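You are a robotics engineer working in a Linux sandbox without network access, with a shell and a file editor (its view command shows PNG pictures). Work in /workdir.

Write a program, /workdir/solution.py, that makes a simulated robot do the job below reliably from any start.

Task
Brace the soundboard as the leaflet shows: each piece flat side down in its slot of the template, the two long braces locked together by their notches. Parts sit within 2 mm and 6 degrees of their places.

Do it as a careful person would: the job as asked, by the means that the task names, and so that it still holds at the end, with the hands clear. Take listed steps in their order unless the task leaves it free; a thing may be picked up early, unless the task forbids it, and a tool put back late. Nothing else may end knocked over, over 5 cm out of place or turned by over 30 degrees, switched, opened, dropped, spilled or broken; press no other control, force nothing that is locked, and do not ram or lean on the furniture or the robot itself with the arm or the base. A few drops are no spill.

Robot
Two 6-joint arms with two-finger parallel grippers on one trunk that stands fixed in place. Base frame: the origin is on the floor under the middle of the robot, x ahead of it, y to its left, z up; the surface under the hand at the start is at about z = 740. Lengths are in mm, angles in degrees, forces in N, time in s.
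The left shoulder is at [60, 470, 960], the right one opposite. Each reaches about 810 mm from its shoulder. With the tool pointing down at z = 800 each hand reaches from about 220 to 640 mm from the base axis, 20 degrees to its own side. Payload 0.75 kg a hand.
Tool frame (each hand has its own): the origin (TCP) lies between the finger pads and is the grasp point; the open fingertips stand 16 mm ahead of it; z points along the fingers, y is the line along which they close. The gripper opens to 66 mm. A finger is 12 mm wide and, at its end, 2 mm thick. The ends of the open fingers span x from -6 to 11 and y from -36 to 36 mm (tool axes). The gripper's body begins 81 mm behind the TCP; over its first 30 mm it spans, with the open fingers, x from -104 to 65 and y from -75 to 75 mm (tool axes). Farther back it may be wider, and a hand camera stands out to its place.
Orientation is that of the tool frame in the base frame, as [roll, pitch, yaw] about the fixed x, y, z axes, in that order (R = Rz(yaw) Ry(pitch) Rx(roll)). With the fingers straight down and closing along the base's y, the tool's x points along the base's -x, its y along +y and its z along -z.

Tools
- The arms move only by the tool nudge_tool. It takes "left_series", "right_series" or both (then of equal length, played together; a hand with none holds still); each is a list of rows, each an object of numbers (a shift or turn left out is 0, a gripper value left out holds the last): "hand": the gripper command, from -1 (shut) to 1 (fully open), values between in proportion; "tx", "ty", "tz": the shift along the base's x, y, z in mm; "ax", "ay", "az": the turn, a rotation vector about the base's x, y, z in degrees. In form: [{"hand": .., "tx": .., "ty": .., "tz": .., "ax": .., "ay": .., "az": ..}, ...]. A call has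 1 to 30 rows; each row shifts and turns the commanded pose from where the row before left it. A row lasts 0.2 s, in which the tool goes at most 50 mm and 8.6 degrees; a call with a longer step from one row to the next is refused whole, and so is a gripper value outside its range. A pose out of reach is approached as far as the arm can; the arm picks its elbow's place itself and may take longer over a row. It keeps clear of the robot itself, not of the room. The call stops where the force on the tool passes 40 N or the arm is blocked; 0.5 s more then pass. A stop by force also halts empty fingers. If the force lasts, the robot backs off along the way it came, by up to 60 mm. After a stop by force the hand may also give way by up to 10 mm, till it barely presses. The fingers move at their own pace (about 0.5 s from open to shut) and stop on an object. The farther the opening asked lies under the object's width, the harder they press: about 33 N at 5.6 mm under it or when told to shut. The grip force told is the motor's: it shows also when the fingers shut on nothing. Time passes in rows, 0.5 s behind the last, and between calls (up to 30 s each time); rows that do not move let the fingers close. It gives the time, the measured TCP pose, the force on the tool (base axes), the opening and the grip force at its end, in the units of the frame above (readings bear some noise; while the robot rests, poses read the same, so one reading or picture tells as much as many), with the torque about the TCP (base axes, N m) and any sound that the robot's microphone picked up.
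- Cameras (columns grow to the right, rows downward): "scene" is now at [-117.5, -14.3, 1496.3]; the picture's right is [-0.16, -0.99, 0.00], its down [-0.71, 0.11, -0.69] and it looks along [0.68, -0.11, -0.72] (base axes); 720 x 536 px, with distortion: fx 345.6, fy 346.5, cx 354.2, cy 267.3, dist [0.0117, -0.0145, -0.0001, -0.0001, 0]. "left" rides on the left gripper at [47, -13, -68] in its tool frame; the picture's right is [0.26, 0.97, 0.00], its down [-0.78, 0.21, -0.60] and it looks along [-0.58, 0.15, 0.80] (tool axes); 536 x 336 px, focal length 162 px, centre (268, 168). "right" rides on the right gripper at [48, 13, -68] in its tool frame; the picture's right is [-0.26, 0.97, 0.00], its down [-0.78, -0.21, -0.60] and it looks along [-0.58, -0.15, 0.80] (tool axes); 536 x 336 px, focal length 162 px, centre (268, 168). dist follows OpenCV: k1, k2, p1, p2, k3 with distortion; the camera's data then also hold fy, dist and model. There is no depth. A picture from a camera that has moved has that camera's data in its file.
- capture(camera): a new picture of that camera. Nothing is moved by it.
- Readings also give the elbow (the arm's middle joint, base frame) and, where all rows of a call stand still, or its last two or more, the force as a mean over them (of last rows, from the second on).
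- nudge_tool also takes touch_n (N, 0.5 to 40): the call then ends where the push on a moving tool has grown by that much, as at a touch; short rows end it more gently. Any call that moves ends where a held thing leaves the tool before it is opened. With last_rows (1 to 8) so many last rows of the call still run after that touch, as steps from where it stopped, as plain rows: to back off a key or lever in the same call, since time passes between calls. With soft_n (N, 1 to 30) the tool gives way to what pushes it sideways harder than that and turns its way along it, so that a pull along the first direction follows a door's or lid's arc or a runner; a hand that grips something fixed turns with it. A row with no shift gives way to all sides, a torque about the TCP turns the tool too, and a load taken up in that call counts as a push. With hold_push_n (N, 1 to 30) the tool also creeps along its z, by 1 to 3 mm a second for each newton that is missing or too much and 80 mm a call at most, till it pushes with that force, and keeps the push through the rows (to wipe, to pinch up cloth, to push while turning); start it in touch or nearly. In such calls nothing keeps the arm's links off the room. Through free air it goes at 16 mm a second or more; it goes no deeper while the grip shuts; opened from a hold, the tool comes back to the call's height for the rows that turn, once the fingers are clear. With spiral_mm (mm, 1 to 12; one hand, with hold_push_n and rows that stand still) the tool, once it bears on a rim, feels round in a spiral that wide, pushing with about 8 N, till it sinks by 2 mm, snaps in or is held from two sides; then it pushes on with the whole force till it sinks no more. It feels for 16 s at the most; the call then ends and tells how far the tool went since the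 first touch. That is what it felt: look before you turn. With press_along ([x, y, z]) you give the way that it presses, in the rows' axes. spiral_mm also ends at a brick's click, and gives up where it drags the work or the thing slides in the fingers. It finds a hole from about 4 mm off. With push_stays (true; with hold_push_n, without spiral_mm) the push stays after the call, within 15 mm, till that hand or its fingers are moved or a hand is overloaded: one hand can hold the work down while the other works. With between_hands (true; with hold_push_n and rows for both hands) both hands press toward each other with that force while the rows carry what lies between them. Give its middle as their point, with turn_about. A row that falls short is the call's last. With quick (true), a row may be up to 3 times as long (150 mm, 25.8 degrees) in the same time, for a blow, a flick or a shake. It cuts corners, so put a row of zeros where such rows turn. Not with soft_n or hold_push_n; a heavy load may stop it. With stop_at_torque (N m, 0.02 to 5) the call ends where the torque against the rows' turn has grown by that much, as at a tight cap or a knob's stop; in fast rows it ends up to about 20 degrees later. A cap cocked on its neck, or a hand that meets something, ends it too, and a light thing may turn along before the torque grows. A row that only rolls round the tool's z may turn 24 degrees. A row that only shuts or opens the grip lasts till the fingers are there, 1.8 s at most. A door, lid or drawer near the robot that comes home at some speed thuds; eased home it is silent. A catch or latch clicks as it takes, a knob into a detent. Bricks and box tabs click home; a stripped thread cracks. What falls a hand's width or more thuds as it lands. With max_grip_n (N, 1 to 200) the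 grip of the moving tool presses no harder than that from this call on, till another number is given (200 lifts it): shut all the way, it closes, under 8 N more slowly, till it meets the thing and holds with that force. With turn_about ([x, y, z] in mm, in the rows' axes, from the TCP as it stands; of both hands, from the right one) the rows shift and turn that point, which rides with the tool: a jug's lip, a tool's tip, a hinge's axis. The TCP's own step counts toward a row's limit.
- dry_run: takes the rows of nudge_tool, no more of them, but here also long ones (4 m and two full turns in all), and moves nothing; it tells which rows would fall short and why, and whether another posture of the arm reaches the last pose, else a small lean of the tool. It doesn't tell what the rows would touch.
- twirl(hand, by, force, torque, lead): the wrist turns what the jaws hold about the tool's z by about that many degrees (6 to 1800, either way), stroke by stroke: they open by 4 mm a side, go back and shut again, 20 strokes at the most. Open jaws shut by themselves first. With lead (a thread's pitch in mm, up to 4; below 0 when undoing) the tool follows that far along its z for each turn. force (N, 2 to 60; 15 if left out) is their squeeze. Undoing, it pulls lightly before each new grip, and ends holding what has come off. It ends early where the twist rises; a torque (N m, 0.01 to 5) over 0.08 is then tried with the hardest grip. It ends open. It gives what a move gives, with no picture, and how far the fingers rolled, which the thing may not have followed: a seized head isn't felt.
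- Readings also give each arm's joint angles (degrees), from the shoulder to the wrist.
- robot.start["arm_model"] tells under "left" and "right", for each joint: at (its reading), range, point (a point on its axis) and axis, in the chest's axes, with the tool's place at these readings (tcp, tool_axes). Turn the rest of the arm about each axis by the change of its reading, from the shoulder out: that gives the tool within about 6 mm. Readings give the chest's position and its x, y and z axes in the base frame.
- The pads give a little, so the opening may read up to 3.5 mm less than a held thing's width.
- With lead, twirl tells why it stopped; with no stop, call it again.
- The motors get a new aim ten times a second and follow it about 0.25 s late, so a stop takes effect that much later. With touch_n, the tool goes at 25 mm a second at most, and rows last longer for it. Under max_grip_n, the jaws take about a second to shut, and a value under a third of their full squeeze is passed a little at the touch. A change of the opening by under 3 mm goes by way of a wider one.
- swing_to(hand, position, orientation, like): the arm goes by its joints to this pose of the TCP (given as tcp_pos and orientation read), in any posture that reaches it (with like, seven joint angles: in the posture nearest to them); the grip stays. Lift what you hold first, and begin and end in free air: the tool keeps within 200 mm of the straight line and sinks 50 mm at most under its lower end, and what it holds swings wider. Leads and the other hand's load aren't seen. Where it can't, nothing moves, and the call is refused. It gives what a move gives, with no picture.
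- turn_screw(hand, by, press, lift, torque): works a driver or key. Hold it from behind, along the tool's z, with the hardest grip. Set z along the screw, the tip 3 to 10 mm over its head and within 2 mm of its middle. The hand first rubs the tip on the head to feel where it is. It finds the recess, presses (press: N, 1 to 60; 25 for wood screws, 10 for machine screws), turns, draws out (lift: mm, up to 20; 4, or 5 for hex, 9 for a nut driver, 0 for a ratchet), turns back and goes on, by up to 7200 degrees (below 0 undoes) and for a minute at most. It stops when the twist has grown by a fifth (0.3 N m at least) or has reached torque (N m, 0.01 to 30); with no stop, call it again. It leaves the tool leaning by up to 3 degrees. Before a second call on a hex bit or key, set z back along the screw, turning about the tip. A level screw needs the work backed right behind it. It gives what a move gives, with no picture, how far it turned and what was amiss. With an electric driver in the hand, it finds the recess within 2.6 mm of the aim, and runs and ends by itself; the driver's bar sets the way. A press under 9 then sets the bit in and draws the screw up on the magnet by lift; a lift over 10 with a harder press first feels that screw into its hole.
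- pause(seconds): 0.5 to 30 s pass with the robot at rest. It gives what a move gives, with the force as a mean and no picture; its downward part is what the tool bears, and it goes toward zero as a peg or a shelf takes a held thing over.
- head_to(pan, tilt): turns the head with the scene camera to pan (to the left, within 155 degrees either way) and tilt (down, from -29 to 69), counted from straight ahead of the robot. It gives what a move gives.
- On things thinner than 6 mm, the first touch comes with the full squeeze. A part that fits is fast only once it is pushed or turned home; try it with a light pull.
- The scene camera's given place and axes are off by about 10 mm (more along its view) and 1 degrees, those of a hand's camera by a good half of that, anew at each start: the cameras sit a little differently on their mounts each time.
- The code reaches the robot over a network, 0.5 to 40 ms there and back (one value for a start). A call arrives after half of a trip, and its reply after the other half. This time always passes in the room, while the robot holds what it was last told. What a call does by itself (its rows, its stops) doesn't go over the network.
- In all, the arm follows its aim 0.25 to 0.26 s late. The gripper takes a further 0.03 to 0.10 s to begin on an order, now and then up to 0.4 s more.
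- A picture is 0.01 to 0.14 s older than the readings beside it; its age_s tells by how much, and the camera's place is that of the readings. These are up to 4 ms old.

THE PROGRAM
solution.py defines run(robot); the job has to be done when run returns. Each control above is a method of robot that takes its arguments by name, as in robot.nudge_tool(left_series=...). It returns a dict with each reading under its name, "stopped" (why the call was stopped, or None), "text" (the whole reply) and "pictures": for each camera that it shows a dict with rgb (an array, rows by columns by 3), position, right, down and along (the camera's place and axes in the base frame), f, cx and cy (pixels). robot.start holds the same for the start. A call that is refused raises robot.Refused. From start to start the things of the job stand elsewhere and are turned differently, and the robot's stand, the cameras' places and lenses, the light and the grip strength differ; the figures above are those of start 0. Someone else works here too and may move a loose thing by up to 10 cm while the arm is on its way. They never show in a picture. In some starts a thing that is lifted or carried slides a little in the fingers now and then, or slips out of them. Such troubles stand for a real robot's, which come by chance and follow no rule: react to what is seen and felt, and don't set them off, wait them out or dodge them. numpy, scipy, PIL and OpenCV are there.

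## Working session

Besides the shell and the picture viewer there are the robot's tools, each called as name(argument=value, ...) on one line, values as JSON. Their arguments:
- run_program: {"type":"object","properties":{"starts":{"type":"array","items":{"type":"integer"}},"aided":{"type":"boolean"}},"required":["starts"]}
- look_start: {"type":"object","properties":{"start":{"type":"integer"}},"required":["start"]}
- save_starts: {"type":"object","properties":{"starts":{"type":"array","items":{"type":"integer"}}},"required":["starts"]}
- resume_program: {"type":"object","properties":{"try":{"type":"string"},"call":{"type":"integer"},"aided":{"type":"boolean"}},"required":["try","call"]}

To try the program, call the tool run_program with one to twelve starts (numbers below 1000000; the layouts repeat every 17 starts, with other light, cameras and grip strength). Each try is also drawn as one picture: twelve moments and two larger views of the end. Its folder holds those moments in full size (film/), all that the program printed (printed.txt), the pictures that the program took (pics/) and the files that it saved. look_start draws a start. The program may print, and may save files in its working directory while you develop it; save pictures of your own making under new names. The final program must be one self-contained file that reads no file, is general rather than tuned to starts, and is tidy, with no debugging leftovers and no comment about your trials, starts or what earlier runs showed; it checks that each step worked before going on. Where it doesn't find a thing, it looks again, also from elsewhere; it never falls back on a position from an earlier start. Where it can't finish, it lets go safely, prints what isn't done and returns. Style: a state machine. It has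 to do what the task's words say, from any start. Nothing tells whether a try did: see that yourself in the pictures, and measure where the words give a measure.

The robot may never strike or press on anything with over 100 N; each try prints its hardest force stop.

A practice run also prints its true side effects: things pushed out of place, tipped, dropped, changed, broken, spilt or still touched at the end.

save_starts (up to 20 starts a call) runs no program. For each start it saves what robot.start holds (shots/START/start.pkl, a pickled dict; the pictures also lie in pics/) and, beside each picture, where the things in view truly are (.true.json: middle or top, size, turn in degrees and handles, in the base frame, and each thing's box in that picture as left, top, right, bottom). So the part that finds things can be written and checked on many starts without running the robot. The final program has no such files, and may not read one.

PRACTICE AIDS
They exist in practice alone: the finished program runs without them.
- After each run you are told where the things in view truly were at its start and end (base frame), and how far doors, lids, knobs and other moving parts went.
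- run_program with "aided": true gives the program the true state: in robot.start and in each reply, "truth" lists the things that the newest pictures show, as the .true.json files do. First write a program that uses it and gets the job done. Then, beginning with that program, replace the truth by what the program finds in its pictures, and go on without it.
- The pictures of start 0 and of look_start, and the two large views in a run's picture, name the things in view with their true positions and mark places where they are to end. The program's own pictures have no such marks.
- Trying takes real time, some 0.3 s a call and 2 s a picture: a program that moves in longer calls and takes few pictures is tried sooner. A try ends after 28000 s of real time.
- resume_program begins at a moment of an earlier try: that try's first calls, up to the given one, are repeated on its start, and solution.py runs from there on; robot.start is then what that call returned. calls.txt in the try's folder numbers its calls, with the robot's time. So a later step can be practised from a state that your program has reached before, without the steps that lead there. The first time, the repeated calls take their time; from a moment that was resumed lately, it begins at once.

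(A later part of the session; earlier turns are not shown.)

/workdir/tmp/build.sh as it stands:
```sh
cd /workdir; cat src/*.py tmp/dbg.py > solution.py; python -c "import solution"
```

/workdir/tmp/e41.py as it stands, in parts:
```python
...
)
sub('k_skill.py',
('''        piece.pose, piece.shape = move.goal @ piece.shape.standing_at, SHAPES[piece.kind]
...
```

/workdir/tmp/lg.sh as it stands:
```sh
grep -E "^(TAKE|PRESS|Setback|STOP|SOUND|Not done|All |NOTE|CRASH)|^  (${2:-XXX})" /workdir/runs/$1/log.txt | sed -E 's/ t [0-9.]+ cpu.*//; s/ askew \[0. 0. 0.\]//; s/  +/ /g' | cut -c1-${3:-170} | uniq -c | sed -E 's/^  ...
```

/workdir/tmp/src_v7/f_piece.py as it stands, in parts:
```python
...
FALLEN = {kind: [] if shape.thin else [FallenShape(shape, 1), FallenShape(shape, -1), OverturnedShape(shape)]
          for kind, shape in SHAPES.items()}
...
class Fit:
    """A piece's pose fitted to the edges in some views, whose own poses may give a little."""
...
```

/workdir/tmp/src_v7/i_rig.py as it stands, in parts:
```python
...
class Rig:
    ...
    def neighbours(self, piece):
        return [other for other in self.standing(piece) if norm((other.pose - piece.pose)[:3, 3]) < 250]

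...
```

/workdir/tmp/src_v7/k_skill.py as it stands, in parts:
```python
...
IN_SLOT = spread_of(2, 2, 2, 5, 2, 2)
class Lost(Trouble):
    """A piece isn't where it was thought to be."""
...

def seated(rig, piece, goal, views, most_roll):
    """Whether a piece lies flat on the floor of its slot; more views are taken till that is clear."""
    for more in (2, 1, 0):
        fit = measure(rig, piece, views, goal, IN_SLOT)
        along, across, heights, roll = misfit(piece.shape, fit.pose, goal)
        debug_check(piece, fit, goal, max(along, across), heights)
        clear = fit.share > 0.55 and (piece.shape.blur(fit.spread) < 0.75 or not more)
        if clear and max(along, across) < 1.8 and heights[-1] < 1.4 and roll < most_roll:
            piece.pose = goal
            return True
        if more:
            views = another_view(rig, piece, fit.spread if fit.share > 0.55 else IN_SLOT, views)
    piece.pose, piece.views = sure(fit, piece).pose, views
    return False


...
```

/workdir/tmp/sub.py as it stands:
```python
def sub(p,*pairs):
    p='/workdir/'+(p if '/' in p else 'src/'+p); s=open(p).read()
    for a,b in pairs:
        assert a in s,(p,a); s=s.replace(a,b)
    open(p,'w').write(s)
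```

```bash
cd /workdir; cat src/a_geo.py src/h_bench.py src/d_template.py
```

```text
import copy
from collections import Counter, namedtuple
from enum import Enum
from functools import cached_property, lru_cache
from itertools import product

import numpy as np
import cv2
from scipy import ndimage
from scipy.interpolate import CubicSpline
from scipy.linalg import block_diag
from scipy.spatial import ConvexHull, cKDTree
from scipy.spatial.transform import Rotation

DEG = np.pi / 180


# ----------------------------------------------------------------------------
# Rigid motions, as 4 x 4 matrices in mm
# ----------------------------------------------------------------------------

def frame(rotation=None, origin=(0, 0, 0)):
    pose = np.eye(4)
    if rotation is not None:
        pose[:3, :3] = rotation
    pose[:3, 3] = origin
    return pose


def shift(x=0.0, y=0.0, z=0.0):
    return frame(None, (x, y, z))


def turn(axis, degrees):
    c, s = np.cos(degrees * DEG), np.sin(degrees * DEG)
    i, j = {"x": (1, 2), "y": (2, 0), "z": (0, 1)}[axis]
    pose = np.eye(4)
    pose[i, i], pose[i, j], pose[j, i], pose[j, j] = c, -s, s, c
    return pose


def flat_pose(x, y, z, yaw):
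    return shift(x, y, z) @ turn("z", yaw)


def inverse(pose):
    return frame(pose[:3, :3].T, -pose[:3, :3].T @ pose[:3, 3])


def apply(pose, points):
    return np.asarray(points) @ pose[:3, :3].T + pose[:3, 3]


def twist(step):
    """The motion of a step: three shifts in mm and a rotation vector in degrees."""
    return frame(cv2.Rodrigues(np.asarray(step[3:], float) * DEG)[0], step[:3])


def twists(steps):
    poses = np.tile(np.eye(4), (len(steps), 1, 1))
    poses[:, :3, :3] = Rotation.from_rotvec(steps[:, 3:], degrees=True).as_matrix()
    poses[:, :3, 3] = steps[:, :3]
    return poses


def rotation_vector(matrix):
    return Rotation.from_matrix(matrix).as_rotvec(degrees=True)


def offset(start, end):
    """The step from start to end, in the axes of start."""
    motion = inverse(start) @ end
    return np.r_[motion[:3, 3], rotation_vector(motion[:3, :3])]


def difference(start, end):
    """The step from start to end, in the base's axes."""
    return np.r_[end[:3, 3] - start[:3, 3], rotation_vector(end[:3, :3] @ start[:3, :3].T)]


def moved(pose, step):
    """The pose after a step in the base's axes."""
    return frame(twist(step)[:3, :3] @ pose[:3, :3], pose[:3, 3] + step[:3])


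def raised(pose, height):
    return shift(z=height) @ pose


def yaw_of(pose):
    return np.arctan2(pose[1, 0], pose[0, 0]) / DEG


def wrap(degrees, period=360):
    return (degrees + period / 2) % period - period / 2


def norm(vector):
    return float(np.linalg.norm(vector))


def first(entries):
    return entries[0]


def unit(vectors):
    return vectors / np.maximum(np.linalg.norm(vectors, axis=-1, keepdims=True), 1e-9)


# ----------------------------------------------------------------------------
# The bench: what stands on it, and how high
# ----------------------------------------------------------------------------

REST_HEIGHT = 14.0
TALL = 1200.0
LEAFLET_SLOPE = 1.8


class Ground:
    """A map of heights about the template. What no view shows as bare bench counts as a low thing."""

    CELL = 2.0

    def __init__(self, template, scene, first_scene):
        x, y = template.pose[:2, 3]
        self.area = (x - 400, x + 440, y - 800, y + 800)
        self.xs, self.ys = lattice(self.area, self.CELL)
        local = apply(inverse(template.pose), self.points(0))
        self.bare = self.within(local, (-550, 550, -150, 150), 0) & (abs(local[..., 0]) > 290)
        self.bare, seen = self.shows_bench(scene)
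        self.board = self.within(local, BOARD_BOX, 1)
        wide = ndimage.binary_opening(self.bare, iterations=4)
        near, left, right = self.xs[wide].min(), self.ys[wide].max(), self.ys[wide].min()
        self.bench = (self.xs > near) & (self.ys < left) & (self.ys > right)
        self.fixed = np.where(self.board, BOARD_Z, BENCH_Z)
        self.fixed[self.painted(apply(template.pose, outline(90)[0]))] = FLOOR_Z + SLOT_DEPTH
        self.slots = np.any([self.painted(apply(template.slot(name), np.array(
            [[-1, -1, 0], [1, -1, 0], [1, 1, 0], [-1, 1, 0]]) * [length / 2, width / 2, 0]))
            for name, (*_, length, width) in SLOTS.items()], 0)
        self.slots |= np.hypot(local[..., 0] - SOUND_HOLE[0], local[..., 1]) < SOUND_HOLE[1] + 2
        self.floor = self.fixed - SLOT_DEPTH * self.slots
        pixels = scene.project(self.points(self.fixed))
        change = np.log(blurred(scene.raw, 0.8) + 20) - np.log(blurred(first_scene.raw, 0.8) + 20)
        change = abs(sample(change - np.median(change, (0, 1)), pixels)).max(-1)
        self.changed = self.board & (change > 0.1) & scene.sees(pixels)
        things = self.bench & seen & ~self.bare & ~self.within(local, BOARD_BOX, 12)
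        bulky = ndimage.binary_dilation(ndimage.binary_opening(things, np.ones((21, 21))), iterations=2) & things
        labels = ndimage.label(bulky)[0]
        self.upright = bulky & np.isin(labels, labels[-30:])
        for label in np.unique(labels[self.upright]):
            self.fixed = np.maximum(self.fixed, self.leaning(labels == label, scene.eye))
        self.fixed[self.ys < right - 25] = TALL
        self.fixed[self.ys > left + 60] = BENCH_Z + 120

    def leaning(self, hidden, eye):
        """The heights of a thing that hides these cells from the eye and leans back from its foot, as the leaflet does."""
        columns = np.flatnonzero(hidden.any(0))
        middle = columns[len(columns) // 5:len(columns) - len(columns) // 5]
        slant, foot = np.polyfit(self.ys[0, middle], self.xs[hidden.argmax(0)[middle], 0], 1)
        behind, aside = self.xs - slant * self.ys - foot, self.ys + slant * self.xs
        nearer = behind / (self.xs - eye[0] + (eye[2] - BENCH_Z) / LEAFLET_SLOPE)
        ends = (aside - nearer * (aside - eye[1] - slant * eye[0]))[hidden & (behind < 25)]
        over = (behind > -4) & (aside > ends.min()) & (aside < ends.max())
        return np.where(over, np.minimum(BENCH_Z + 20 + LEAFLET_SLOPE * behind, TALL), BENCH_Z)

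    def points(self, z):
        return np.dstack([self.xs, self.ys, 0 * self.xs + z])

    @staticmethod
    def within(points, area, margin):
        x, y = points[..., 0], points[..., 1]
        return (x > area[0] - margin) & (x < area[1] + margin) & (y > area[2] - margin) & (y < area[3] + margin)

    def shows_bench(self, view):
        """Which cells have the colour of those that are taken for bare, and which cells show at all."""
        pixels = view.project(self.points(BENCH_Z + 1))
        seen, rgb = view.sees(pixels), sample(blurred(view.raw, 0.8), pixels)
        warmth = (rgb[..., 0] + 1) / (rgb[..., 1] + 1)
        known = warmth[seen & self.bare]
        return seen & (warmth < (1.16 * np.percentile(known, 30) if len(known) > 200 else 0)), seen

    def carve(self, view):
        self.bare |= self.shows_bench(view)[0] & (np.hypot(self.xs - view.eye[0], self.ys - view.eye[1]) < 250)

    def cells(self, points):
        cells = np.round((points[..., :2] - [self.area[0], self.area[2]]) / self.CELL).astype(int)
        return tuple(np.clip(cells[..., axis], 0, self.xs.shape[axis] - 1) for axis in (0, 1))

    def painted(self, corners):
        mask = np.zeros(self.xs.shape, np.uint8)
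        cv2.fillPoly(mask, [np.int32(np.stack(self.cells(corners)[::-1], -1))], 1)
        return mask > 0

    def cluttered(self):
        return self.bench & ~self.bare & ~self.board & ~ndimage.binary_dilation(self.upright, iterations=3)

    def about(self, point, radius):
        """Places round a point, at the height of what is under it."""
        places = self.points(self.fixed[self.cells(point)])[::2, ::2].reshape(-1, 3)
        return places[np.linalg.norm(places[:, :2] - point[:2], axis=1) < radius]

    def places(self):
        """Where the middle of a loose piece may be."""
        cluttered, changed = (ndimage.binary_dilation(cells, iterations=2) for cells in (self.cluttered(), self.changed))
        return self.points(self.fixed)[(cluttered & ~self.board | changed) & self.bench & (self.fixed < BENCH_Z + 20)]


class Relief:
    """The heights of what is known, and of what may be there, with these pieces standing about."""

    def __init__(self, ground, pieces):
        self.ground, self.known = ground, ground.fixed.copy()
        for piece in pieces:
            points = apply(piece.pose, piece.shape.skin)
            np.maximum.at(self.known, ground.cells(points), points[:, 2])
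        self.likely = np.maximum(self.known, BENCH_Z + REST_HEIGHT * ground.cluttered())
        self.near = ndimage.maximum_filter(self.likely, 11)

    def over(self, heights, points):
        """How far each point is above these heights."""
        return points[:, 2] - heights[self.ground.cells(points)]


def stances(shape):
    """How a piece may lie, the likeliest ways first: flat, on or across other things, or awry in a slot."""
    if shape.thin:
        return ([shift(z=z) for z in (0, REST_HEIGHT, 6)]
                + [shift(z=10) @ turn("y", rise / shape.length / DEG) for rise in (-20, 20)]
                + [shift(z=abs(roll) * shape.width / 128) @ turn("x", roll) for roll in (-45, -22, 22, 45)])
    rolls = (25, 38, 50) if shape.postures[1:] else (0, -20, 20, 40) if shape.fallen else (0, -22, 22, -45, 45)
    slotted = [shift(z=-1.0 * bool(roll)) @ turn("x", roll) for roll in rolls]
    if shape.postures[1:]:
        return slotted
    rises = ((6, 0), (6, -12), (6, 12)) if shape.small else product((5, 12), (0, -12, 12, -25, 25))
    return slotted + [shift(z=z) @ turn("y", rise / shape.length / DEG) for z, rise in rises]


def survey(scene, kinds, places):
    """The pieces of these kinds that show in the scene. Long ones go first, and leave their places to no other."""
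    found = []
    for kind in sorted(set(kinds), key=lambda kind: (kind == "bridge plate", -SHAPES[kind].length, kind)):
        shape, wanted = SHAPES[kind], kinds.count(kind)
        for pose, merit in candidates(shape, [scene], places, stances(shape)[:1 + shape.thin], wanted + 2) if len(places) else []:
            if wanted and merit > 0.45 and (abs(apply(inverse(pose), places)[:, :2]) < 4).all(1).any():
                found.append(Piece(kind, pose))
                places = beside(found[-1], places)
                wanted -= 1
    return found


def beside(piece, places):
    return places[(abs(apply(inverse(piece.pose), places)[:, :2]) > piece.shape.high[:2] + 7).any(1)]


def heaps(places):
    """The places in clusters of a hand's size at most, the largest first."""
    places = places[(np.round(places[:, :2] / Ground.CELL) % 2 == 0).all(1)]
    while len(places):
        tree = cKDTree(places)
        crowds = tree.query_ball_point(places, 20, return_length=True)
        if crowds.max() < 15:
            return
        middle = places[np.argmax(crowds * tree.query_ball_point(places, 80, return_length=True))]
        near = np.linalg.norm(places - middle, axis=1) < 110
        yield places[near]
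        places = places[~near]


# ----------------------------------------------------------------------------
# The template. Its frame lies on the floor of the slots where the long braces
# cross; x runs to the neck.
# ----------------------------------------------------------------------------

BENCH_Z = 740.0
BOARD_Z = 752.0
FLOOR_Z = 755.0
SLOT_DEPTH, SLOT_PLAY = 2.8, 0.5
BOARD_BOX = (-258.0, 208.0, -165.0, 165.0)
NOTCH_AT = 26.0
SOUND_HOLE = (70.0, 43.85)
OUTLINE = (202.0, 203.2, 201.4, 191.7, 172.3, 147.2, 119.7, 98.2, 95.0,
           108.1, 134.6, 164.7, 188.3, 204.0, 213.6, 216.4, 214.8, 213.4)
OUTLINE_ANGLES = (0, 13.21, 22.97, 31.17, 38.35, 45.28, 53.32, 66.88, 83.93,
                  99.46, 111.34, 120.0, 127.98, 136.2, 144.96, 155.11, 168.48, 180)

# name: kind of piece, x, y, turn, length, width; in the leaflet's order
SLOTS = {
    "bridge plate": ("bridge plate", -75.1, 0.0, 90, 85.1, 33.1),
    "notched long brace": ("notched long brace", -18.45, -18.45, 45, 293.5, 8.9),
    "lapped long brace": ("lapped long brace", -18.45, 18.45, -45, 293.5, 8.9),
    "long tone bar": ("long tone bar", -134.0, -13.0, 74, 197.5, 8.9),
    "short tone bar": ("short tone bar", -177.7, 17.0, 74, 141.6, 8.9),
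    "far lower finger brace": ("finger brace", -11.0, 59.0, 45, 45.3, 7.9),
    "near lower finger brace": ("finger brace", -11.0, -59.0, -45, 45.3, 7.9),
    "far upper finger brace": ("finger brace", 93.0, 53.0, 0, 45.3, 7.9),
    "near upper finger brace": ("finger brace", 93.0, -53.0, 0, 45.3, 7.9),
    "flat neck brace": ("flat neck brace", 157.0, 0.0, 90, 121.1, 19.0),
    "thick cross bar": ("thick cross bar", 128.0, 0.0, 90, 171.3, 11.9),
}
ORANGE = np.array([160.0, 95.0, 55.0])


def slot_pose(name):
    return flat_pose(*SLOTS[name][1:3], 0, SLOTS[name][3])


def outline(count):
    """Points round the template's edge, and the outward normals there."""
    curve = CubicSpline(np.array(OUTLINE_ANGLES) * DEG, OUTLINE, bc_type="clamped")
    angle = np.linspace(-np.pi, np.pi, count, endpoint=False)
    radius, slope = curve(abs(angle))[:, None], (curve(abs(angle), 1) * np.sign(angle))[:, None]
    out = np.c_[np.cos(angle), np.sin(angle), 0 * angle]
    round_ = np.c_[-np.sin(angle), np.cos(angle), 0 * angle]
    return radius * out - [20, 0, 0], unit(radius * out - slope * round_)


def template_edges():
    """Points where dark meets orange, the normals into the orange, its width, and the slots' names."""
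    parts = [(*outline(360), 6.0, "")]
    angle = np.linspace(0, 2 * np.pi, 80, endpoint=False)
    ring = np.c_[np.cos(angle), np.sin(angle), 0 * angle]
    parts.append((ring * SOUND_HOLE[1] + [SOUND_HOLE[0], 0, 0], -ring, 4.0, ""))
    for name, (_, _, _, _, length, width) in SLOTS.items():
        pose = slot_pose(name)
        along = np.linspace(2.5 - length / 2, length / 2 - 2.5, int(length / 4))
        if "long brace" in name:
            along = along[abs(along - NOTCH_AT) > 8]
        across = np.linspace(2.5 - width / 2, width / 2 - 2.5, max(3, int(width / 3)))
        for sign in (1, -1):
            for x, y, axis, room in ((along, sign * width / 2, 1, width), (sign * length / 2, across, 0, length)):
                points = apply(pose, np.stack(np.broadcast_arrays(x, y, 0.0), -1))
                parts.append((points, np.tile(-sign * pose[:3, axis], (len(points), 1)), room, name))
    return (np.vstack([p[0] for p in parts]), np.vstack([p[1] for p in parts]),
            np.concatenate([[p[2]] * len(p[0]) for p in parts]),
            np.concatenate([[p[3]] * len(p[0]) for p in parts]))


def orangeness(rgb):
    red, green = rgb[..., 0], rgb[..., 1]
    return ramp((red - green) / (red + 25), 0.19, 0.30) * ramp(red, 50, 85)


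class Template:
    """The template's place on the bench; it also tells where a camera truly is."""

    def __init__(self, pose):
        self.pose = pose
        points, normals, self.room, self.names = template_edges()
        self.points, self.normals = apply(pose, points), normals @ pose[:3, :3].T
        self.filled = []

    @classmethod
    def search(cls, view):
        """Find the template in a picture of the whole bench; None where it doesn't show."""
        cell, area, half = 4.0, (0, 1100, -800, 800), 68
        xs, ys = lattice(area, cell)
        pixels = view.project(np.dstack([xs, ys, 0 * xs + FLOOR_Z]))
        seen = sample(view.rgb, pixels) * view.sees(pixels)[..., None]
        seen = blurred(np.dstack([seen[..., 0] - seen[..., 1], 0.4 * seen[..., 0]]), 0.8)
        best = (0.0, None)
        for yaw in range(0, 360, 4):
            sketch = cls.sketch(yaw, cell, half)
            match = cv2.matchTemplate(seen, sketch, cv2.TM_CCOEFF_NORMED)
            _, value, _, (column, row) = cv2.minMaxLoc(match)
            if value > best[0]:
                best = value, flat_pose(area[0] + (row + half) * cell, area[2] + (column + half) * cell,
                                        FLOOR_Z, yaw)
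        if best[0] < 0.25:
            return None
        template, given = cls(best[1]), view.pose
        view.spread = spread_of(10, 10, 10, 1.5, 1.5, 1.5)
        if not template.locate(view):
            return None
        pose = given @ inverse(view.pose) @ template.pose
        template = cls(flat_pose(pose[0, 3], pose[1, 3], FLOOR_Z, yaw_of(pose)))
        view.pose = template.pose @ inverse(pose) @ given
        return template

    @staticmethod
    def sketch(yaw, cell, half):
        image = np.full((2 * half + 1, 2 * half + 1, 2), (-25, 22), np.float32)

        def fill(points, colour):
            corners = apply(turn("z", yaw), points)[:, 1::-1] / cell + half
            cv2.fillPoly(image, [np.int32(corners * 16)], colour, shift=4)

        x0, x1, y0, y1 = BOARD_BOX
        fill(np.array([[x0, y0, 0], [x1, y0, 0], [x1, y1, 0], [x0, y1, 0]]), (30, 60))
        points, normals = outline(60)
        fill(points + 5 * normals, (55, 60))
        fill(points - 2 * normals, (12, 26))
        angle = np.linspace(0, 2 * np.pi, 20)
        fill(np.c_[np.cos(angle), np.sin(angle), 0 * angle] * SOUND_HOLE[1] + [SOUND_HOLE[0], 0, 0], (30, 60))
        for name, (*_, length, width) in SLOTS.items():
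            box = np.array([[-1, -1, 0], [1, -1, 0], [1, 1, 0], [-1, 1, 0]]) * [length / 2, width / 2 - 2, 0]
            fill(apply(slot_pose(name), box), (55, 60))
        return blurred(image, 0.8)

    def slot(self, name):
        return self.pose @ slot_pose(name)

    def open_edges(self):
        return ~np.isin(self.names, self.filled)

    def match(self, view, reach):
        """The edge points that are found, where, the normals, and how many ought to show."""
        towards = ((view.eye - self.points) * self.normals).sum(1)
        points = self.points + np.outer(towards < 0, [0, 0, SLOT_DEPTH])
        pixels, normals, scale = view.normals(points, np.cross(self.normals, [0, 0, 1]), self.normals)
        showing = (self.room - SLOT_DEPTH * abs(towards) / max(view.eye[2] - FLOOR_Z, 1)) * scale
        keep = self.open_edges() & (showing > (1.5 if view.name == "scene" else 3)) & view.sees(pixels)
        keep &= sample(view.covered, pixels) < 0.3
        points, pixels, normals = points[keep], pixels[keep], normals[keep]
        places = np.arange(-reach - 1.5, reach + 1.51, 0.25)
        rgb = sample(view.rgb, pixels[:, None] + places[:, None] * normals[:, None])
        rise = rgb[:, 8:-4, 0] - rgb[:, 4:-8, 0]
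        if view.name != "scene":
            rise = rise * (orangeness(rgb[:, 12:]) > 0.1)
        place, height = strongest_step(rise, places[6:-6], reach)
        found = height > 7
        return points[found], (pixels + place[:, None] * normals)[found], normals[found], len(points)

    def coarse_step(self, view, start, spread, seed):
        keep = np.flatnonzero(self.open_edges())[::3]
        bright = apply(inverse(start), self.points[keep] + 3 * self.normals[keep])
        dark = apply(inverse(start), self.points[keep] - 7 * self.normals[keep])
        orange = orangeness(view.rgb) * (1 - view.hidden)
        count = max(view.sees(view.lens(bright)).sum(), 20)

        def score(steps, blur):
            poses, image = twists(steps), np.pad(blurred(orange, blur)[1:-1, 1:-1], 1)
            sums = [sample(image, view.lens((points - poses[:, None, :3, 3]) @ poses[:, :3, :3])).sum(1)
                    for points in (bright, dark)]
            return (sums[0] - sums[1]) / count

        blurs = np.array([5, 5, 4, 4, 3, 3, 2, 2, 1.5, 1.5, 1]) * (0.4 if view.name == "scene" else 1)
        return anneal(score, spread, blurs, seed)

    def locate(self, view, attempts=3):
        """Correct the view's pose by the template's edges; False where too little of them shows."""
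        start, spread = view.pose, view.spread
        prior, best = np.linalg.inv(spread), None
        if self.match(view, 2)[3] < 30:
            return False
        for attempt in range(attempts + 1):
            step = self.coarse_step(view, start, spread, attempt) if attempt else np.zeros(6)
            for reach in (6, 4, 2.5, 2, 1.5):
                view.pose = start @ twist(step)
                points, pixels, normals, showing = self.match(view, reach)

                def misses(x):
                    return ((view.project(points, start @ twist(x)) - pixels) * normals).sum(1)

                step, scatter = robust_fit(misses, step, prior, reach / 3)
            hits = int((abs(misses(step)) < 0.5).sum())
            if step @ prior @ step < 60 and (best is None or hits > best[0]):
                best = hits, hits / max(showing, 1), step, scatter
            if best and best[1] > 0.75 and best[0] > 60:
                break
        if not best or best[0] < 30 or best[1] < 0.45:
            view.pose = start
            return False
        view.pose, view.spread, view.located = start @ twist(best[2]), best[3], True
        return True

    def gains(self, view):
        """The gains that give the slots' floor its known colour in this view."""
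        keep = self.open_edges() & (self.room > 7)
        pixels = view.project(self.points[keep] + 4 * self.normals[keep])
        colours = sample(view.raw, pixels[view.sees(pixels)])
        if len(colours) < 40:
            return None
        red = colours[:, 0] / np.maximum(colours[:, 1], 1)
        return ORANGE / np.median(colours[red >= np.median(red)], 0)
```

```bash
cd /workdir/tmp; python - <<'E'
from sub import sub
sub('k_skill.py',
("""def seated(rig, piece, goal, views, most_roll):""",
"""def overturned(rig, piece, fit):
    \"\"\"Whether the views of a poor fit are better explained by the piece lying flat side up.\"\"\"
    return fit.share < 0.85 and any(Fit(shape, fit.views, fit.pose, fit.pose, IN_SLOT, rig.neighbours(piece)).worth > fit.worth + 0.1
                                    for shape in FALLEN[piece.kind][2:])


def seated(rig, piece, goal, views, most_roll):"""),
("""            piece.pose = goal
            return True
""","""            if overturned(rig, piece, fit):
                raise Lost(piece)
            piece.pose = goal
            return True
"""))
E
cd ..; bash tmp/build.sh
```

```text
(no output)
```

run_program(starts=[170,172,173,175,176,177,179,180,182,183,184,185])

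```text
start 170: the program ran to its end; ended at 1232 s after 572 calls; force stops 0; side effects: none; picture: runs/024_start170/film.png
truly, at the start (base frame, mm): notched long brace middle [539.0, 185.0, 748.0], turned -7.0 degrees; lapped long brace middle [576.0, 251.0, 748.0], turned 177.0 degrees; thick cross bar middle [444.0, -361.0, 748.0], turned -4.0 degrees; long tone bar middle [509.0, 359.0, 746.0], turned -13.0 degrees; short tone bar middle [390.0, 303.0, 746.0], turned 2.0 degrees; finger brace middle [667.0, -399.0, 745.0], turned 130.0 degrees; finger brace middle [588.0, -372.0, 745.0], turned -75.0 degrees; finger brace middle [525.0, -488.0, 745.0], turned -170.0 degrees; finger brace middle [630.0, -508.0, 745.0], turned 44.0 degrees; bridge plate middle [452.0, -444.0, 748.0], turned -99.0 degrees; flat neck brace middle [381.0, -496.0, 757.0], turned -16.0 degrees; ribbed rest middle [390.0, -466.0, 747.0], turned -106.0 degrees
truly, at the end (base frame, mm): notched long brace middle [482.0, -97.0, 763.0], turned -45.0 degrees; lapped long brace middle [519.0, -97.0, 763.0], turned -135.0 degrees; thick cross bar middle [499.0, -243.0, 763.0], turned 0.0 degrees; long tone bar middle [488.0, 19.0, 761.0], turned -16.0 degrees; short tone bar middle [518.0, 62.0, 761.0], turned -16.0 degrees; finger brace middle [560.0, -104.0, 760.0], turned 135.0 degrees; finger brace middle [440.0, -104.0, 760.0], turned -135.0 degrees; finger brace middle [553.0, -209.0, 760.0], turned -90.0 degrees; finger brace middle [447.0, -207.0, 760.0], turned 90.0 degrees; bridge plate middle [500.0, -40.0, 757.0], turned -180.0 degrees; flat neck brace middle [500.0, -272.0, 758.0], turned 0.0 degrees; ribbed rest middle [390.0, -466.0, 747.0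], turned -106.0 degrees; silver pickup middle [378.0, 718.0, 751.0], turned -90.0 degrees
All pieces are in their slots.
cpu 57 wall 807

start 172: the program ran to its end; ended at 1204 s after 585 calls; force stops 0; side effects: none; picture: runs/024_start172/film.png
truly, at the start (base frame, mm): notched long brace middle [490.0, 172.0, 748.0], turned 2.0 degrees; lapped long brace middle [486.0, 222.0, 748.0], turned 5.0 degrees; thick cross bar middle [420.0, -615.0, 748.0], turned 164.0 degrees; long tone bar middle [495.0, 273.0, 746.0], turned 2.0 degrees; short tone bar middle [418.0, 397.0, 746.0], turned 91.0 degrees; finger brace middle [509.0, -368.0, 745.0], turned -10.0 degrees; finger brace middle [519.0, -423.0, 745.0], turned -106.0 degrees; finger brace middle [772.0, -408.0, 745.0], turned -67.0 degrees; finger brace middle [629.0, -470.0, 745.0], turned 146.0 degrees; bridge plate middle [438.0, -409.0, 748.0], turned -81.0 degrees; flat neck brace middle [412.0, -504.0, 757.0], turned 24.0 degrees; ribbed rest middle [399.0, -476.0, 747.0], turned -66.0 degrees
truly, at the end (base frame, mm): notched long brace middle [482.0, -97.0, 763.0], turned -45.0 degrees; lapped long brace middle [519.0, -97.0, 763.0], turned -135.0 degrees; thick cross bar middle [501.0, -243.0, 763.0], turned 180.0 degrees; long tone bar middle [488.0, 19.0, 761.0], turned -16.0 degrees; short tone bar middle [518.0, 62.0, 761.0], turned -16.0 degrees; finger brace middle [440.0, -104.0, 760.0], turned 45.0 degrees; finger brace middle [553.0, -207.0, 760.0], turned -90.0 degrees; finger brace middle [447.0, -208.0, 760.0], turned -90.0 degrees; finger brace middle [560.0, -104.0, 760.0], turned 135.0 degrees; bridge plate middle [500.0, -40.0, 757.0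], turned 180.0 degrees; flat neck brace middle [500.0, -272.0, 758.0], turned 0.0 degrees; ribbed rest middle [399.0, -476.0, 747.0], turned -66.0 degrees; silver pickup middle [378.0, 718.0, 751.0], turned -90.0 degrees
All pieces are in their slots.
cpu 52 wall 788

start 173: the program ran to its end; ended at 1302 s after 646 calls; force stops 2, the hardest at 40 N; side effects: none; picture: runs/024_start173/film.png
truly, at the start (base frame, mm): notched long brace middle [508.0, 189.0, 748.0], turned 4.0 degrees; lapped long brace middle [499.0, 228.0, 748.0], turned 178.0 degrees; thick cross bar middle [467.0, -369.0, 748.0], turned 9.0 degrees; long tone bar middle [536.0, 292.0, 746.0], turned 2.0 degrees; short tone bar middle [392.0, 405.0, 746.0], turned 147.0 degrees; finger brace middle [709.0, -324.0, 745.0], turned 76.0 degrees; finger brace middle [651.0, -389.0, 745.0], turned 147.0 degrees; finger brace middle [653.0, -480.0, 745.0], turned -135.0 degrees; finger brace middle [604.0, -556.0, 745.0], turned 166.0 degrees; bridge plate middle [560.0, -474.0, 742.0], turned 179.0 degrees; flat neck brace middle [396.0, -493.0, 757.0], turned 11.0 degrees; silver pickup middle [378.0, 718.0, 751.0], turned -90.0 degrees; wide pickup ring middle [490.0, 718.0, 743.0], turned -90.0 degrees; slim white pickup middle [378.0, 790.0, 751.0], turned -90.0 degrees; slim pickup ring middle [490.0, 790.0, 743.0], turned -90.0 degrees; black pickup middle [378.0, 862.0, 751.0], turned -90.0 degrees
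truly, at the end (base frame, mm): notched long brace middle [482.0, -97.0, 763.0], turned -45.0 degrees; lapped long brace middle [519.0, -97.0, 763.0], turned -135.0 degrees; thick cross bar middle [499.0, -243.0, 763.0], turned 0.0 degrees; long tone bar middle [488.0, 19.0, 761.0], turned -16.0 degrees; short tone bar middle [518.0, 62.0, 761.0], turned 164.0 degrees; finger brace middle [447.0, -207.0, 760.0], turned 90.0 degrees; finger brace middle [560.0, -104.0, 760.0], turned 135.0 degrees; finger brace middle [553.0, -207.0, 760.0], turned -90.0 degrees; finger brace middle [441.0, -104.0, 760.0], turned -135.0 degrees; bridge plate middle [501.0, -40.0, 757.0], turned 180.0 degrees; flat neck brace middle [500.0, -272.0, 758.0], turned 0.0 degrees; ribbed rest middle [391.0, -463.0, 747.0], turned -79.0 degrees; silver pickup middle [378.0, 718.0, 751.0], turned -90.0 degrees
All pieces are in their slots.
cpu 57 wall 834

start 175: the program ran to its end; ended at 1141 s after 558 calls; force stops 0; side effects: none; picture: runs/024_start175/film.png
truly, at the start (base frame, mm): notched long brace middle [538.0, 194.0, 748.0], turned -4.0 degrees; lapped long brace middle [490.0, 228.0, 748.0], turned 0.0 degrees; thick cross bar middle [392.0, -363.0, 748.0], turned -173.0 degrees; long tone bar middle [532.0, 262.0, 746.0], turned -4.0 degrees; short tone bar middle [699.0, 346.0, 746.0], turned -76.0 degrees; finger brace middle [703.0, -408.0, 745.0], turned 131.0 degrees; finger brace middle [574.0, -389.0, 745.0], turned 18.0 degrees; finger brace middle [614.0, -463.0, 745.0], turned -41.0 degrees; finger brace middle [608.0, -508.0, 745.0], turned -159.0 degrees; bridge plate middle [403.0, -433.0, 756.0], turned 155.0 degrees;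 flat neck brace middle [423.0, -498.0, 757.0], turned 8.0 degrees; ribbed rest middle [419.0, -468.0, 747.0], turned -82.0 degrees
truly, at the end (base frame, mm): notched long brace middle [482.0, -97.0, 763.0], turned -45.0 degrees; lapped long brace middle [519.0, -97.0, 763.0], turned -135.0 degrees; thick cross bar middle [501.0, -243.0, 763.0], turned -180.0 degrees; long tone bar middle [488.0, 18.0, 761.0], turned -16.0 degrees; short tone bar middle [518.0, 62.0, 761.0], turned -16.0 degrees; finger brace middle [447.0, -207.0, 760.0], turned -90.0 degrees; finger brace middle [553.0, -207.0, 760.0], turned 90.0 degrees; finger brace middle [560.0, -104.0, 760.0], turned -45.0 degrees; finger brace middle [442.0, -104.0, 760.0], turned -135.0 degrees; bridge plate middle [500.0, -39.0, 757.0], turned 180.0 degrees; flat neck brace middle [500.0, -272.0, 758.0], turned 0.0 degrees; ribbed rest middle [419.0, -468.0, 747.0], turned -82.0 degrees; silver pickup middle [378.0, 718.0, 751.0], turned -90.0 degrees
All pieces are in their slots.
cpu 48 wall 778

start 176: the program ran to its end; ended at 1872 s after 882 calls; force stops 0; side effects: none; picture: runs/024_start176/film.png
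truly, at the start (base frame, mm): notched long brace middle [523.0, 285.0, 748.0], turned 1.0 degrees; lapped long brace middle [524.0, 330.0, 748.0], turned 0.0 degrees; thick cross bar middle [382.0, -467.0, 748.0], turned 87.0 degrees; long tone bar middle [520.0, 372.0, 746.0], turned 1.0 degrees; short tone bar middle [542.0, 450.0, 746.0], turned -51.0 degrees; finger brace middle [689.0, -294.0, 745.0], turned 125.0 degrees; finger brace middle [569.0, -278.0, 745.0], turned -14.0 degrees; finger brace middle [624.0, -366.0, 745.0], turned 164.0 degrees; finger brace middle [628.0, -489.0, 745.0], turned 74.0 degrees; bridge plate middle [537.0, -356.0, 752.0], turned 36.0 degrees; flat neck brace middle [492.0, -434.0, 757.0], turned 9.0 degrees; ribbed rest middle [487.0, -404.0, 747.0], turned -81.0 degrees
truly, at the end (base frame, mm): notched long brace middle [532.0, 2.0, 763.0], turned -45.0 degrees; lapped long brace middle [569.0, 3.0, 763.0], turned -135.0 degrees; thick cross bar middle [551.0, -143.0, 763.0], turned 180.0 degrees; long tone bar middle [538.0, 119.0, 761.0], turned -16.0 degrees; short tone bar middle [568.0, 162.0, 761.0], turned -16.0 degrees; finger brace middle [497.0, -107.0, 760.0], turned -90.0 degrees; finger brace middle [609.0, -5.0, 760.0], turned 135.0 degrees; finger brace middle [492.0, -4.0, 760.0], turned -135.0 degrees; finger brace middle [603.0, -107.0, 760.0], turned 90.0 degrees; bridge plate middle [550.0, 60.0, 757.0], turned -180.0 degrees; flat neck brace middle [550.0, -172.0, 758.0], turned 0.0 degrees; ribbed rest middle [487.0, -403.0, 747.0], turned -81.0 degrees
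All pieces are in their slots.
cpu 91 wall 1220

start 177: the program ran to its end; ended at 1139 s after 545 calls; force stops 0; side effects: none; picture: runs/024_start177/film.png
truly, at the start (base frame, mm): notched long brace middle [473.0, 201.0, 748.0], turned -1.0 degrees; lapped long brace middle [440.0, 228.0, 748.0], turned 0.0 degrees; thick cross bar middle [391.0, -399.0, 748.0], turned -29.0 degrees; long tone bar middle [442.0, 266.0, 746.0], turned 6.0 degrees; short tone bar middle [394.0, 322.0, 746.0], turned -12.0 degrees; finger brace middle [542.0, -357.0, 745.0], turned -25.0 degrees; finger brace middle [574.0, -433.0, 745.0], turned 17.0 degrees; finger brace middle [480.0, -518.0, 745.0], turned 175.0 degrees; finger brace middle [376.0, -599.0, 745.0], turned -158.0 degrees; bridge plate middle [320.0, -417.0, 753.0], turned -104.0 degrees; flat neck brace middle [335.0, -502.0, 757.0], turned -29.0 degrees; ribbed rest middle [350.0, -475.0, 747.0], turned -119.0 degrees
truly, at the end (base frame, mm): notched long brace middle [432.0, -97.0, 763.0], turned -45.0 degrees; lapped long brace middle [468.0, -97.0, 763.0], turned -135.0 degrees; thick cross bar middle [449.0, -243.0, 763.0], turned 0.0 degrees; long tone bar middle [438.0, 19.0, 761.0], turned -16.0 degrees; short tone bar middle [467.0, 62.0, 761.0], turned -16.0 degrees; finger brace middle [509.0, -105.0, 760.0], turned -45.0 degrees; finger brace middle [503.0, -207.0, 760.0], turned 90.0 degrees; finger brace middle [390.0, -104.0, 760.0], turned -135.0 degrees; finger brace middle [397.0, -209.0, 760.0], turned -90.0 degrees; bridge plate middle [450.0, -40.0, 757.0], turned 180.0 degrees; flat neck brace middle [449.0, -273.0, 758.0], turned 0.0 degrees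; ribbed rest middle [351.0, -476.0, 747.0], turned -119.0 degrees; silver pickup middle [328.0, 718.0, 751.0], turned -90.0 degrees; wide pickup ring middle [440.0, 718.0, 743.0], turned -90.0 degrees; slim white pickup middle [328.0, 790.0, 751.0], turned -90.0 degrees
All pieces are in their slots.
cpu 51 wall 787

start 179: the program ran to its end; ended at 1144 s after 551 calls; force stops 0; side effects: none; picture: runs/024_start179/film.png
truly, at the start (base frame, mm): notched long brace middle [493.0, 232.0, 748.0], turned -3.0 degrees; lapped long brace middle [486.0, 271.0, 748.0], turned 0.0 degrees; thick cross bar middle [399.0, -320.0, 748.0], turned -9.0 degrees; long tone bar middle [420.0, 317.0, 746.0], turned 167.0 degrees; short tone bar middle [625.0, 397.0, 746.0], turned 39.0 degrees; finger brace middle [629.0, -320.0, 745.0], turned -132.0 degrees; finger brace middle [576.0, -367.0, 745.0], turned 41.0 degrees; finger brace middle [514.0, -444.0, 745.0], turned -11.0 degrees; finger brace middle [653.0, -403.0, 745.0], turned -37.0 degrees; bridge plate middle [449.0, -366.0, 754.0], turned -128.0 degrees; flat neck brace middle [381.0, -436.0, 757.0], turned -9.0 degrees; ribbed rest middle [386.0, -405.0, 747.0], turned -99.0 degrees
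truly, at the end (base frame, mm): notched long brace middle [482.0, -47.0, 763.0], turned -45.0 degrees; lapped long brace middle [519.0, -47.0, 763.0], turned -135.0 degrees; thick cross bar middle [500.0, -193.0, 763.0], turned 0.0 degrees; long tone bar middle [488.0, 68.0, 761.0], turned 164.0 degrees; short tone bar middle [518.0, 112.0, 761.0], turned -16.0 degrees; finger brace middle [447.0, -157.0, 760.0], turned -90.0 degrees; finger brace middle [553.0, -157.0, 760.0], turned 90.0 degrees; finger brace middle [440.0, -54.0, 760.0], turned 45.0 degrees; finger brace middle [560.0, -54.0, 760.0], turned -45.0 degrees; bridge plate middle [500.0, 10.0, 757.0], turned -180.0 degrees; flat neck brace middle [500.0, -222.0, 758.0], turned 0.0 degrees; ribbed rest middle [386.0, -405.0, 747.0], turned -99.0 degrees; silver pickup middle [378.0, 768.0, 751.0], turned -90.0 degrees
All pieces are in their slots.
cpu 50 wall 754

start 180: the program ran to its end; ended at 1358 s after 557 calls; force stops 0; side effects: none; picture: runs/024_start180/film.png
truly, at the start (base frame, mm): notched long brace middle [490.0, 174.0, 748.0], turned 2.0 degrees; lapped long brace middle [527.0, 231.0, 748.0], turned 3.0 degrees; thick cross bar middle [563.0, -606.0, 748.0], turned -4.0 degrees; long tone bar middle [466.0, 269.0, 746.0], turned 0.0 degrees; short tone bar middle [522.0, 345.0, 746.0], turned -155.0 degrees; finger brace middle [654.0, -378.0, 745.0], turned -149.0 degrees; finger brace middle [546.0, -447.0, 745.0], turned -35.0 degrees; finger brace middle [542.0, -386.0, 745.0], turned -47.0 degrees; finger brace middle [616.0, -538.0, 745.0], turned 49.0 degrees; bridge plate middle [409.0, -372.0, 753.0], turned -34.0 degrees; flat neck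 brace middle [401.0, -460.0, 757.0], turned -30.0 degrees; ribbed rest middle [417.0, -433.0, 747.0], turned -120.0 degrees
truly, at the end (base frame, mm): notched long brace middle [482.0, -97.0, 763.0], turned -45.0 degrees; lapped long brace middle [519.0, -96.0, 763.0], turned -135.0 degrees; thick cross bar middle [563.0, -606.0, 748.0], turned -4.0 degrees; long tone bar middle [488.0, 19.0, 761.0], turned -16.0 degrees; short tone bar middle [518.0, 62.0, 761.0], turned 164.0 degrees; finger brace middle [654.0, -378.0, 745.0], turned -149.0 degrees; finger brace middle [560.0, -104.0, 760.0], turned -45.0 degrees; finger brace middle [442.0, -104.0, 761.0], turned 45.0 degrees; finger brace middle [616.0, -538.0, 745.0], turned 49.0 degrees; bridge plate middle [500.0, -40.0, 757.0], turned 0.0 degrees; flat neck brace middle [397.0, -468.0, 757.0], turned -30.0 degrees; ribbed rest middle [410.0, -446.0, 747.0], turned -120.0 degrees; silver pickup middle [378.0, 718.0, 751.0], turned -90.0 degrees; wide pickup ring middle [490.0, 718.0, 743.0], turned -90.0 degrees; slim white pickup middle [378.0, 790.0, 751.0], turned -90.0 degrees
Not done: near lower finger brace, far upper finger brace, near upper finger brace, flat neck brace, thick cross bar
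cpu 158 wall 921

start 182: the program ran to its end; ended at 1450 s after 688 calls; force stops 0; side effects: none; picture: runs/024_start182/film.png
truly, at the start (base frame, mm): notched long brace middle [504.0, 269.0, 748.0], turned -1.0 degrees; lapped long brace middle [507.0, 320.0, 748.0], turned -3.0 degrees; thick cross bar middle [380.0, -392.0, 748.0], turned -90.0 degrees; long tone bar middle [650.0, 541.0, 746.0], turned 8.0 degrees; short tone bar middle [533.0, 444.0, 746.0], turned 53.0 degrees; finger brace middle [722.0, -285.0, 745.0], turned 121.0 degrees; finger brace middle [664.0, -326.0, 745.0], turned 78.0 degrees; finger brace middle [742.0, -443.0, 745.0], turned -156.0 degrees; finger brace middle [541.0, -459.0, 745.0], turned 30.0 degrees; bridge plate middle [543.0, -315.0, 752.0], turned 41.0 degrees; flat neck brace middle [494.0, -378.0, 757.0], turned 2.0 degrees; ribbed rest middle [493.0, -347.0, 747.0], turned -88.0 degrees
truly, at the end (base frame, mm): notched long brace middle [532.0, 2.0, 763.0], turned -45.0 degrees; lapped long brace middle [569.0, 3.0, 763.0], turned -135.0 degrees; thick cross bar middle [551.0, -144.0, 763.0], turned 0.0 degrees; long tone bar middle [538.0, 119.0, 761.0], turned -16.0 degrees; short tone bar middle [568.0, 161.0, 761.0], turned -16.0 degrees; finger brace middle [497.0, -107.0, 760.0], turned 90.0 degrees; finger brace middle [491.0, -5.0, 760.0], turned 45.0 degrees; finger brace middle [603.0, -107.0, 760.0], turned -90.0 degrees; finger brace middle [610.0, -4.0, 760.0], turned 135.0 degrees; bridge plate middle [550.0, 60.0, 757.0], turned 180.0 degrees; flat neck brace middle [550.0, -172.0, 758.0], turned 0.0 degrees; ribbed rest middle [493.0, -347.0, 747.0],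 turned -88.0 degrees
All pieces are in their slots.
cpu 64 wall 977

start 183: the program ran to its end; ended at 1212 s after 610 calls; force stops 0; side effects: none; picture: runs/024_start183/film.png
truly, at the start (base frame, mm): notched long brace middle [483.0, 180.0, 748.0], turned -176.0 degrees; lapped long brace middle [465.0, 217.0, 748.0], turned 0.0 degrees; thick cross bar middle [424.0, -371.0, 748.0], turned -9.0 degrees; long tone bar middle [534.0, 262.0, 746.0], turned 11.0 degrees; short tone bar middle [394.0, 412.0, 746.0], turned -87.0 degrees; finger brace middle [723.0, -303.0, 745.0], turned 14.0 degrees; finger brace middle [670.0, -398.0, 745.0], turned -87.0 degrees; finger brace middle [522.0, -473.0, 745.0], turned -171.0 degrees; finger brace middle [605.0, -487.0, 745.0], turned 12.0 degrees; bridge plate middle [538.0, -402.0, 747.0], turned -19.0 degrees; flat neck brace middle [390.0, -503.0, 757.0], turned 7.0 degrees; ribbed rest middle [386.0, -473.0, 747.0], turned -83.0 degrees
truly, at the end (base frame, mm): notched long brace middle [482.0, -97.0, 763.0], turned -45.0 degrees; lapped long brace middle [518.0, -97.0, 763.0], turned -135.0 degrees; thick cross bar middle [501.0, -243.0, 763.0], turned 0.0 degrees; long tone bar middle [488.0, 19.0, 761.0], turned -16.0 degrees; short tone bar middle [518.0, 62.0, 761.0], turned -16.0 degrees; finger brace middle [447.0, -207.0, 760.0], turned 90.0 degrees; finger brace middle [553.0, -207.0, 760.0], turned -90.0 degrees; finger brace middle [559.0, -103.0, 760.0], turned 135.0 degrees; finger brace middle [442.0, -104.0, 760.0], turned 45.0 degrees; bridge plate middle [500.0, -40.0, 757.0], turned 0.0 degrees; flat neck brace middle [500.0, -273.0, 758.0], turned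 0.0 degrees; ribbed rest middle [386.0, -473.0, 747.0], turned -83.0 degrees; silver pickup middle [378.0, 718.0, 751.0], turned -90.0 degrees; wide pickup ring middle [490.0, 718.0, 743.0], turned -90.0 degrees; slim white pickup middle [378.0, 790.0, 751.0], turned -90.0 degrees
All pieces are in their slots.
cpu 52 wall 789

start 184: the program ran to its end; ended at 1121 s after 563 calls; force stops 0; side effects: none; picture: runs/024_start184/film.png
truly, at the start (base frame, mm): notched long brace middle [549.0, 242.0, 748.0], turned 4.0 degrees; lapped long brace middle [549.0, 280.0, 748.0], turned -1.0 degrees; thick cross bar middle [469.0, -321.0, 748.0], turned 1.0 degrees; long tone bar middle [538.0, 335.0, 746.0], turned 2.0 degrees; short tone bar middle [548.0, 454.0, 746.0], turned 38.0 degrees; finger brace middle [699.0, -312.0, 745.0], turned 45.0 degrees; finger brace middle [617.0, -340.0, 745.0], turned -8.0 degrees; finger brace middle [677.0, -377.0, 745.0], turned -163.0 degrees; finger brace middle [584.0, -381.0, 745.0], turned 31.0 degrees; bridge plate middle [518.0, -369.0, 753.0], turned 93.0 degrees; flat neck brace middle [471.0, -438.0, 757.0], turned 1.0 degrees; ribbed rest middle [471.0, -407.0, 747.0], turned -89.0 degrees
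truly, at the end (base frame, mm): notched long brace middle [532.0, -48.0, 763.0], turned -45.0 degrees; lapped long brace middle [569.0, -47.0, 763.0], turned -135.0 degrees; thick cross bar middle [550.0, -194.0, 763.0], turned 0.0 degrees; long tone bar middle [538.0, 68.0, 761.0], turned -16.0 degrees; short tone bar middle [568.0, 112.0, 761.0], turned -16.0 degrees; finger brace middle [497.0, -157.0, 760.0], turned 90.0 degrees; finger brace middle [610.0, -54.0, 760.0], turned -45.0 degrees; finger brace middle [603.0, -157.0, 760.0], turned -90.0 degrees; finger brace middle [491.0, -53.0, 760.0], turned 45.0 degrees; bridge plate middle [550.0, 10.0, 757.0], turned 180.0 degrees; flat neck brace middle [550.0, -222.0, 758.0], turned 0.0 degrees; ribbed rest middle [471.0, -407.0, 747.0], turned -89.0 degrees
All pieces are in their slots.
cpu 55 wall 751

start 185: the program ran to its end; ended at 2446 s after 1189 calls; force stops 2, the hardest at 40 N; side effects: none; picture: runs/024_start185/film.png
truly, at the start (base frame, mm): notched long brace middle [603.0, 242.0, 748.0], turned -2.0 degrees; lapped long brace middle [506.0, 292.0, 748.0], turned 1.0 degrees; thick cross bar middle [465.0, -311.0, 748.0], turned 0.0 degrees; long tone bar middle [597.0, 320.0, 746.0], turned -2.0 degrees; short tone bar middle [545.0, 468.0, 746.0], turned 165.0 degrees; finger brace middle [685.0, -379.0, 745.0], turned -107.0 degrees; finger brace middle [679.0, -331.0, 745.0], turned -2.0 degrees; finger brace middle [622.0, -425.0, 745.0], turned -73.0 degrees; finger brace middle [607.0, -502.0, 745.0], turned 13.0 degrees; bridge plate middle [563.0, -363.0, 742.0], turned 104.0 degrees; flat neck brace middle [482.0, -427.0, 757.0], turned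 8.0 degrees; ribbed rest middle [478.0, -397.0, 747.0], turned -82.0 degrees
truly, at the end (base frame, mm): notched long brace middle [532.0, -48.0, 763.0], turned -45.0 degrees; lapped long brace middle [569.0, -47.0, 763.0], turned -135.0 degrees; thick cross bar middle [465.0, -311.0, 748.0], turned 0.0 degrees; long tone bar middle [538.0, 69.0, 761.0], turned -16.0 degrees; short tone bar middle [568.0, 111.0, 761.0], turned 164.0 degrees; finger brace middle [685.0, -379.0, 745.0], turned -107.0 degrees; finger brace middle [610.0, -54.0, 760.0], turned -45.0 degrees; finger brace middle [492.0, -54.0, 760.0], turned 45.0 degrees; finger brace middle [360.0, 51.0, 745.0], turned 89.0 degrees; bridge plate middle [550.0, 10.0, 757.0], turned 0.0 degrees; flat neck brace middle [481.0, -428.0, 757.0], turned 8.0 degrees; ribbed rest middle [477.0, -397.0, 747.0], turned -82.0 degrees
Not done: far upper finger brace, near upper finger brace, flat neck brace, thick cross bar
cpu 126 wall 1523
```

```bash
cd /workdir; bash tmp/lg.sh 024_start180 | tail -60
```

```text
Setback: the bridge plate isn't where it should be
TAKE bridge plate [ 412.5 -384.5 751.3] yaw 146 tilt 41 right along 10 heading 180 pitch 20 h 2.9 open 45 askew [-17. 0. 6.] -> STOP [ 444. -125. 758.] lean 0 call 65
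Setback: the fingers missed the bridge plate
TAKE bridge plate [ 422.8 -373. 740.6] yaw 150 tilt 0 right along -30 heading 180 pitch 10 h 2.1 open 45 -> bridge plate lean 0 call 92
TAKE notched long brace [493.1 165.8 740.2] yaw 3 tilt 1 left along -20 heading 0 pitch 28 h 7.8 open 21 -> notched long brace lean 0 call 131
TAKE lapped long brace [527.6 222.6 740.1] yaw 3 tilt 0 left along 0 heading 0 pitch 0 h 5.5 open 21 -> STOP [313. 34. 740.] lean 0 call 173
TAKE lapped long brace [313.9 35.5 740.5] yaw -90 tilt 1 right along 0 heading 180 pitch 10 h 6.4 open 21 -> lapped long brace lean 0 call 195
TAKE long tone bar [465.7 260.2 740.2] yaw 180 tilt 0 left along 12 heading 180 pitch 10 h 6.4 open 21 -> long tone bar lean 0 call 246
TAKE short tone bar [525. 337.7 740. ] yaw 25 tilt 0 left along 0 heading 0 pitch 10 h 6.4 open 21 -> short tone bar lean 0 call 284
TAKE finger brace [ 552.7 -456. 740.1] yaw 146 tilt 0 right along 0 heading 180 pitch 10 h 6.4 open 20 -> far lower finger brace lean -13.5 call 326
TAKE finger brace [ 547.5 -395. 740. ] yaw 133 tilt 0 right along 0 heading 180 pitch 0 h 5.5 open 20 -> near lower finger brace lean 0.0 call 373
Setback: the finger brace isn't seated
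PRESS finger brace right [-8.8 0. 11. ] [-1.16 -0.57 1.31 0.02 3.65 0.05] call 413
Setback: the finger brace isn't where it should be
     11 Setback: no hand can bring the finger brace to its slot
Not done: near lower finger brace, far upper finger brace, near upper finger brace, flat neck brace, thick cross bar
```

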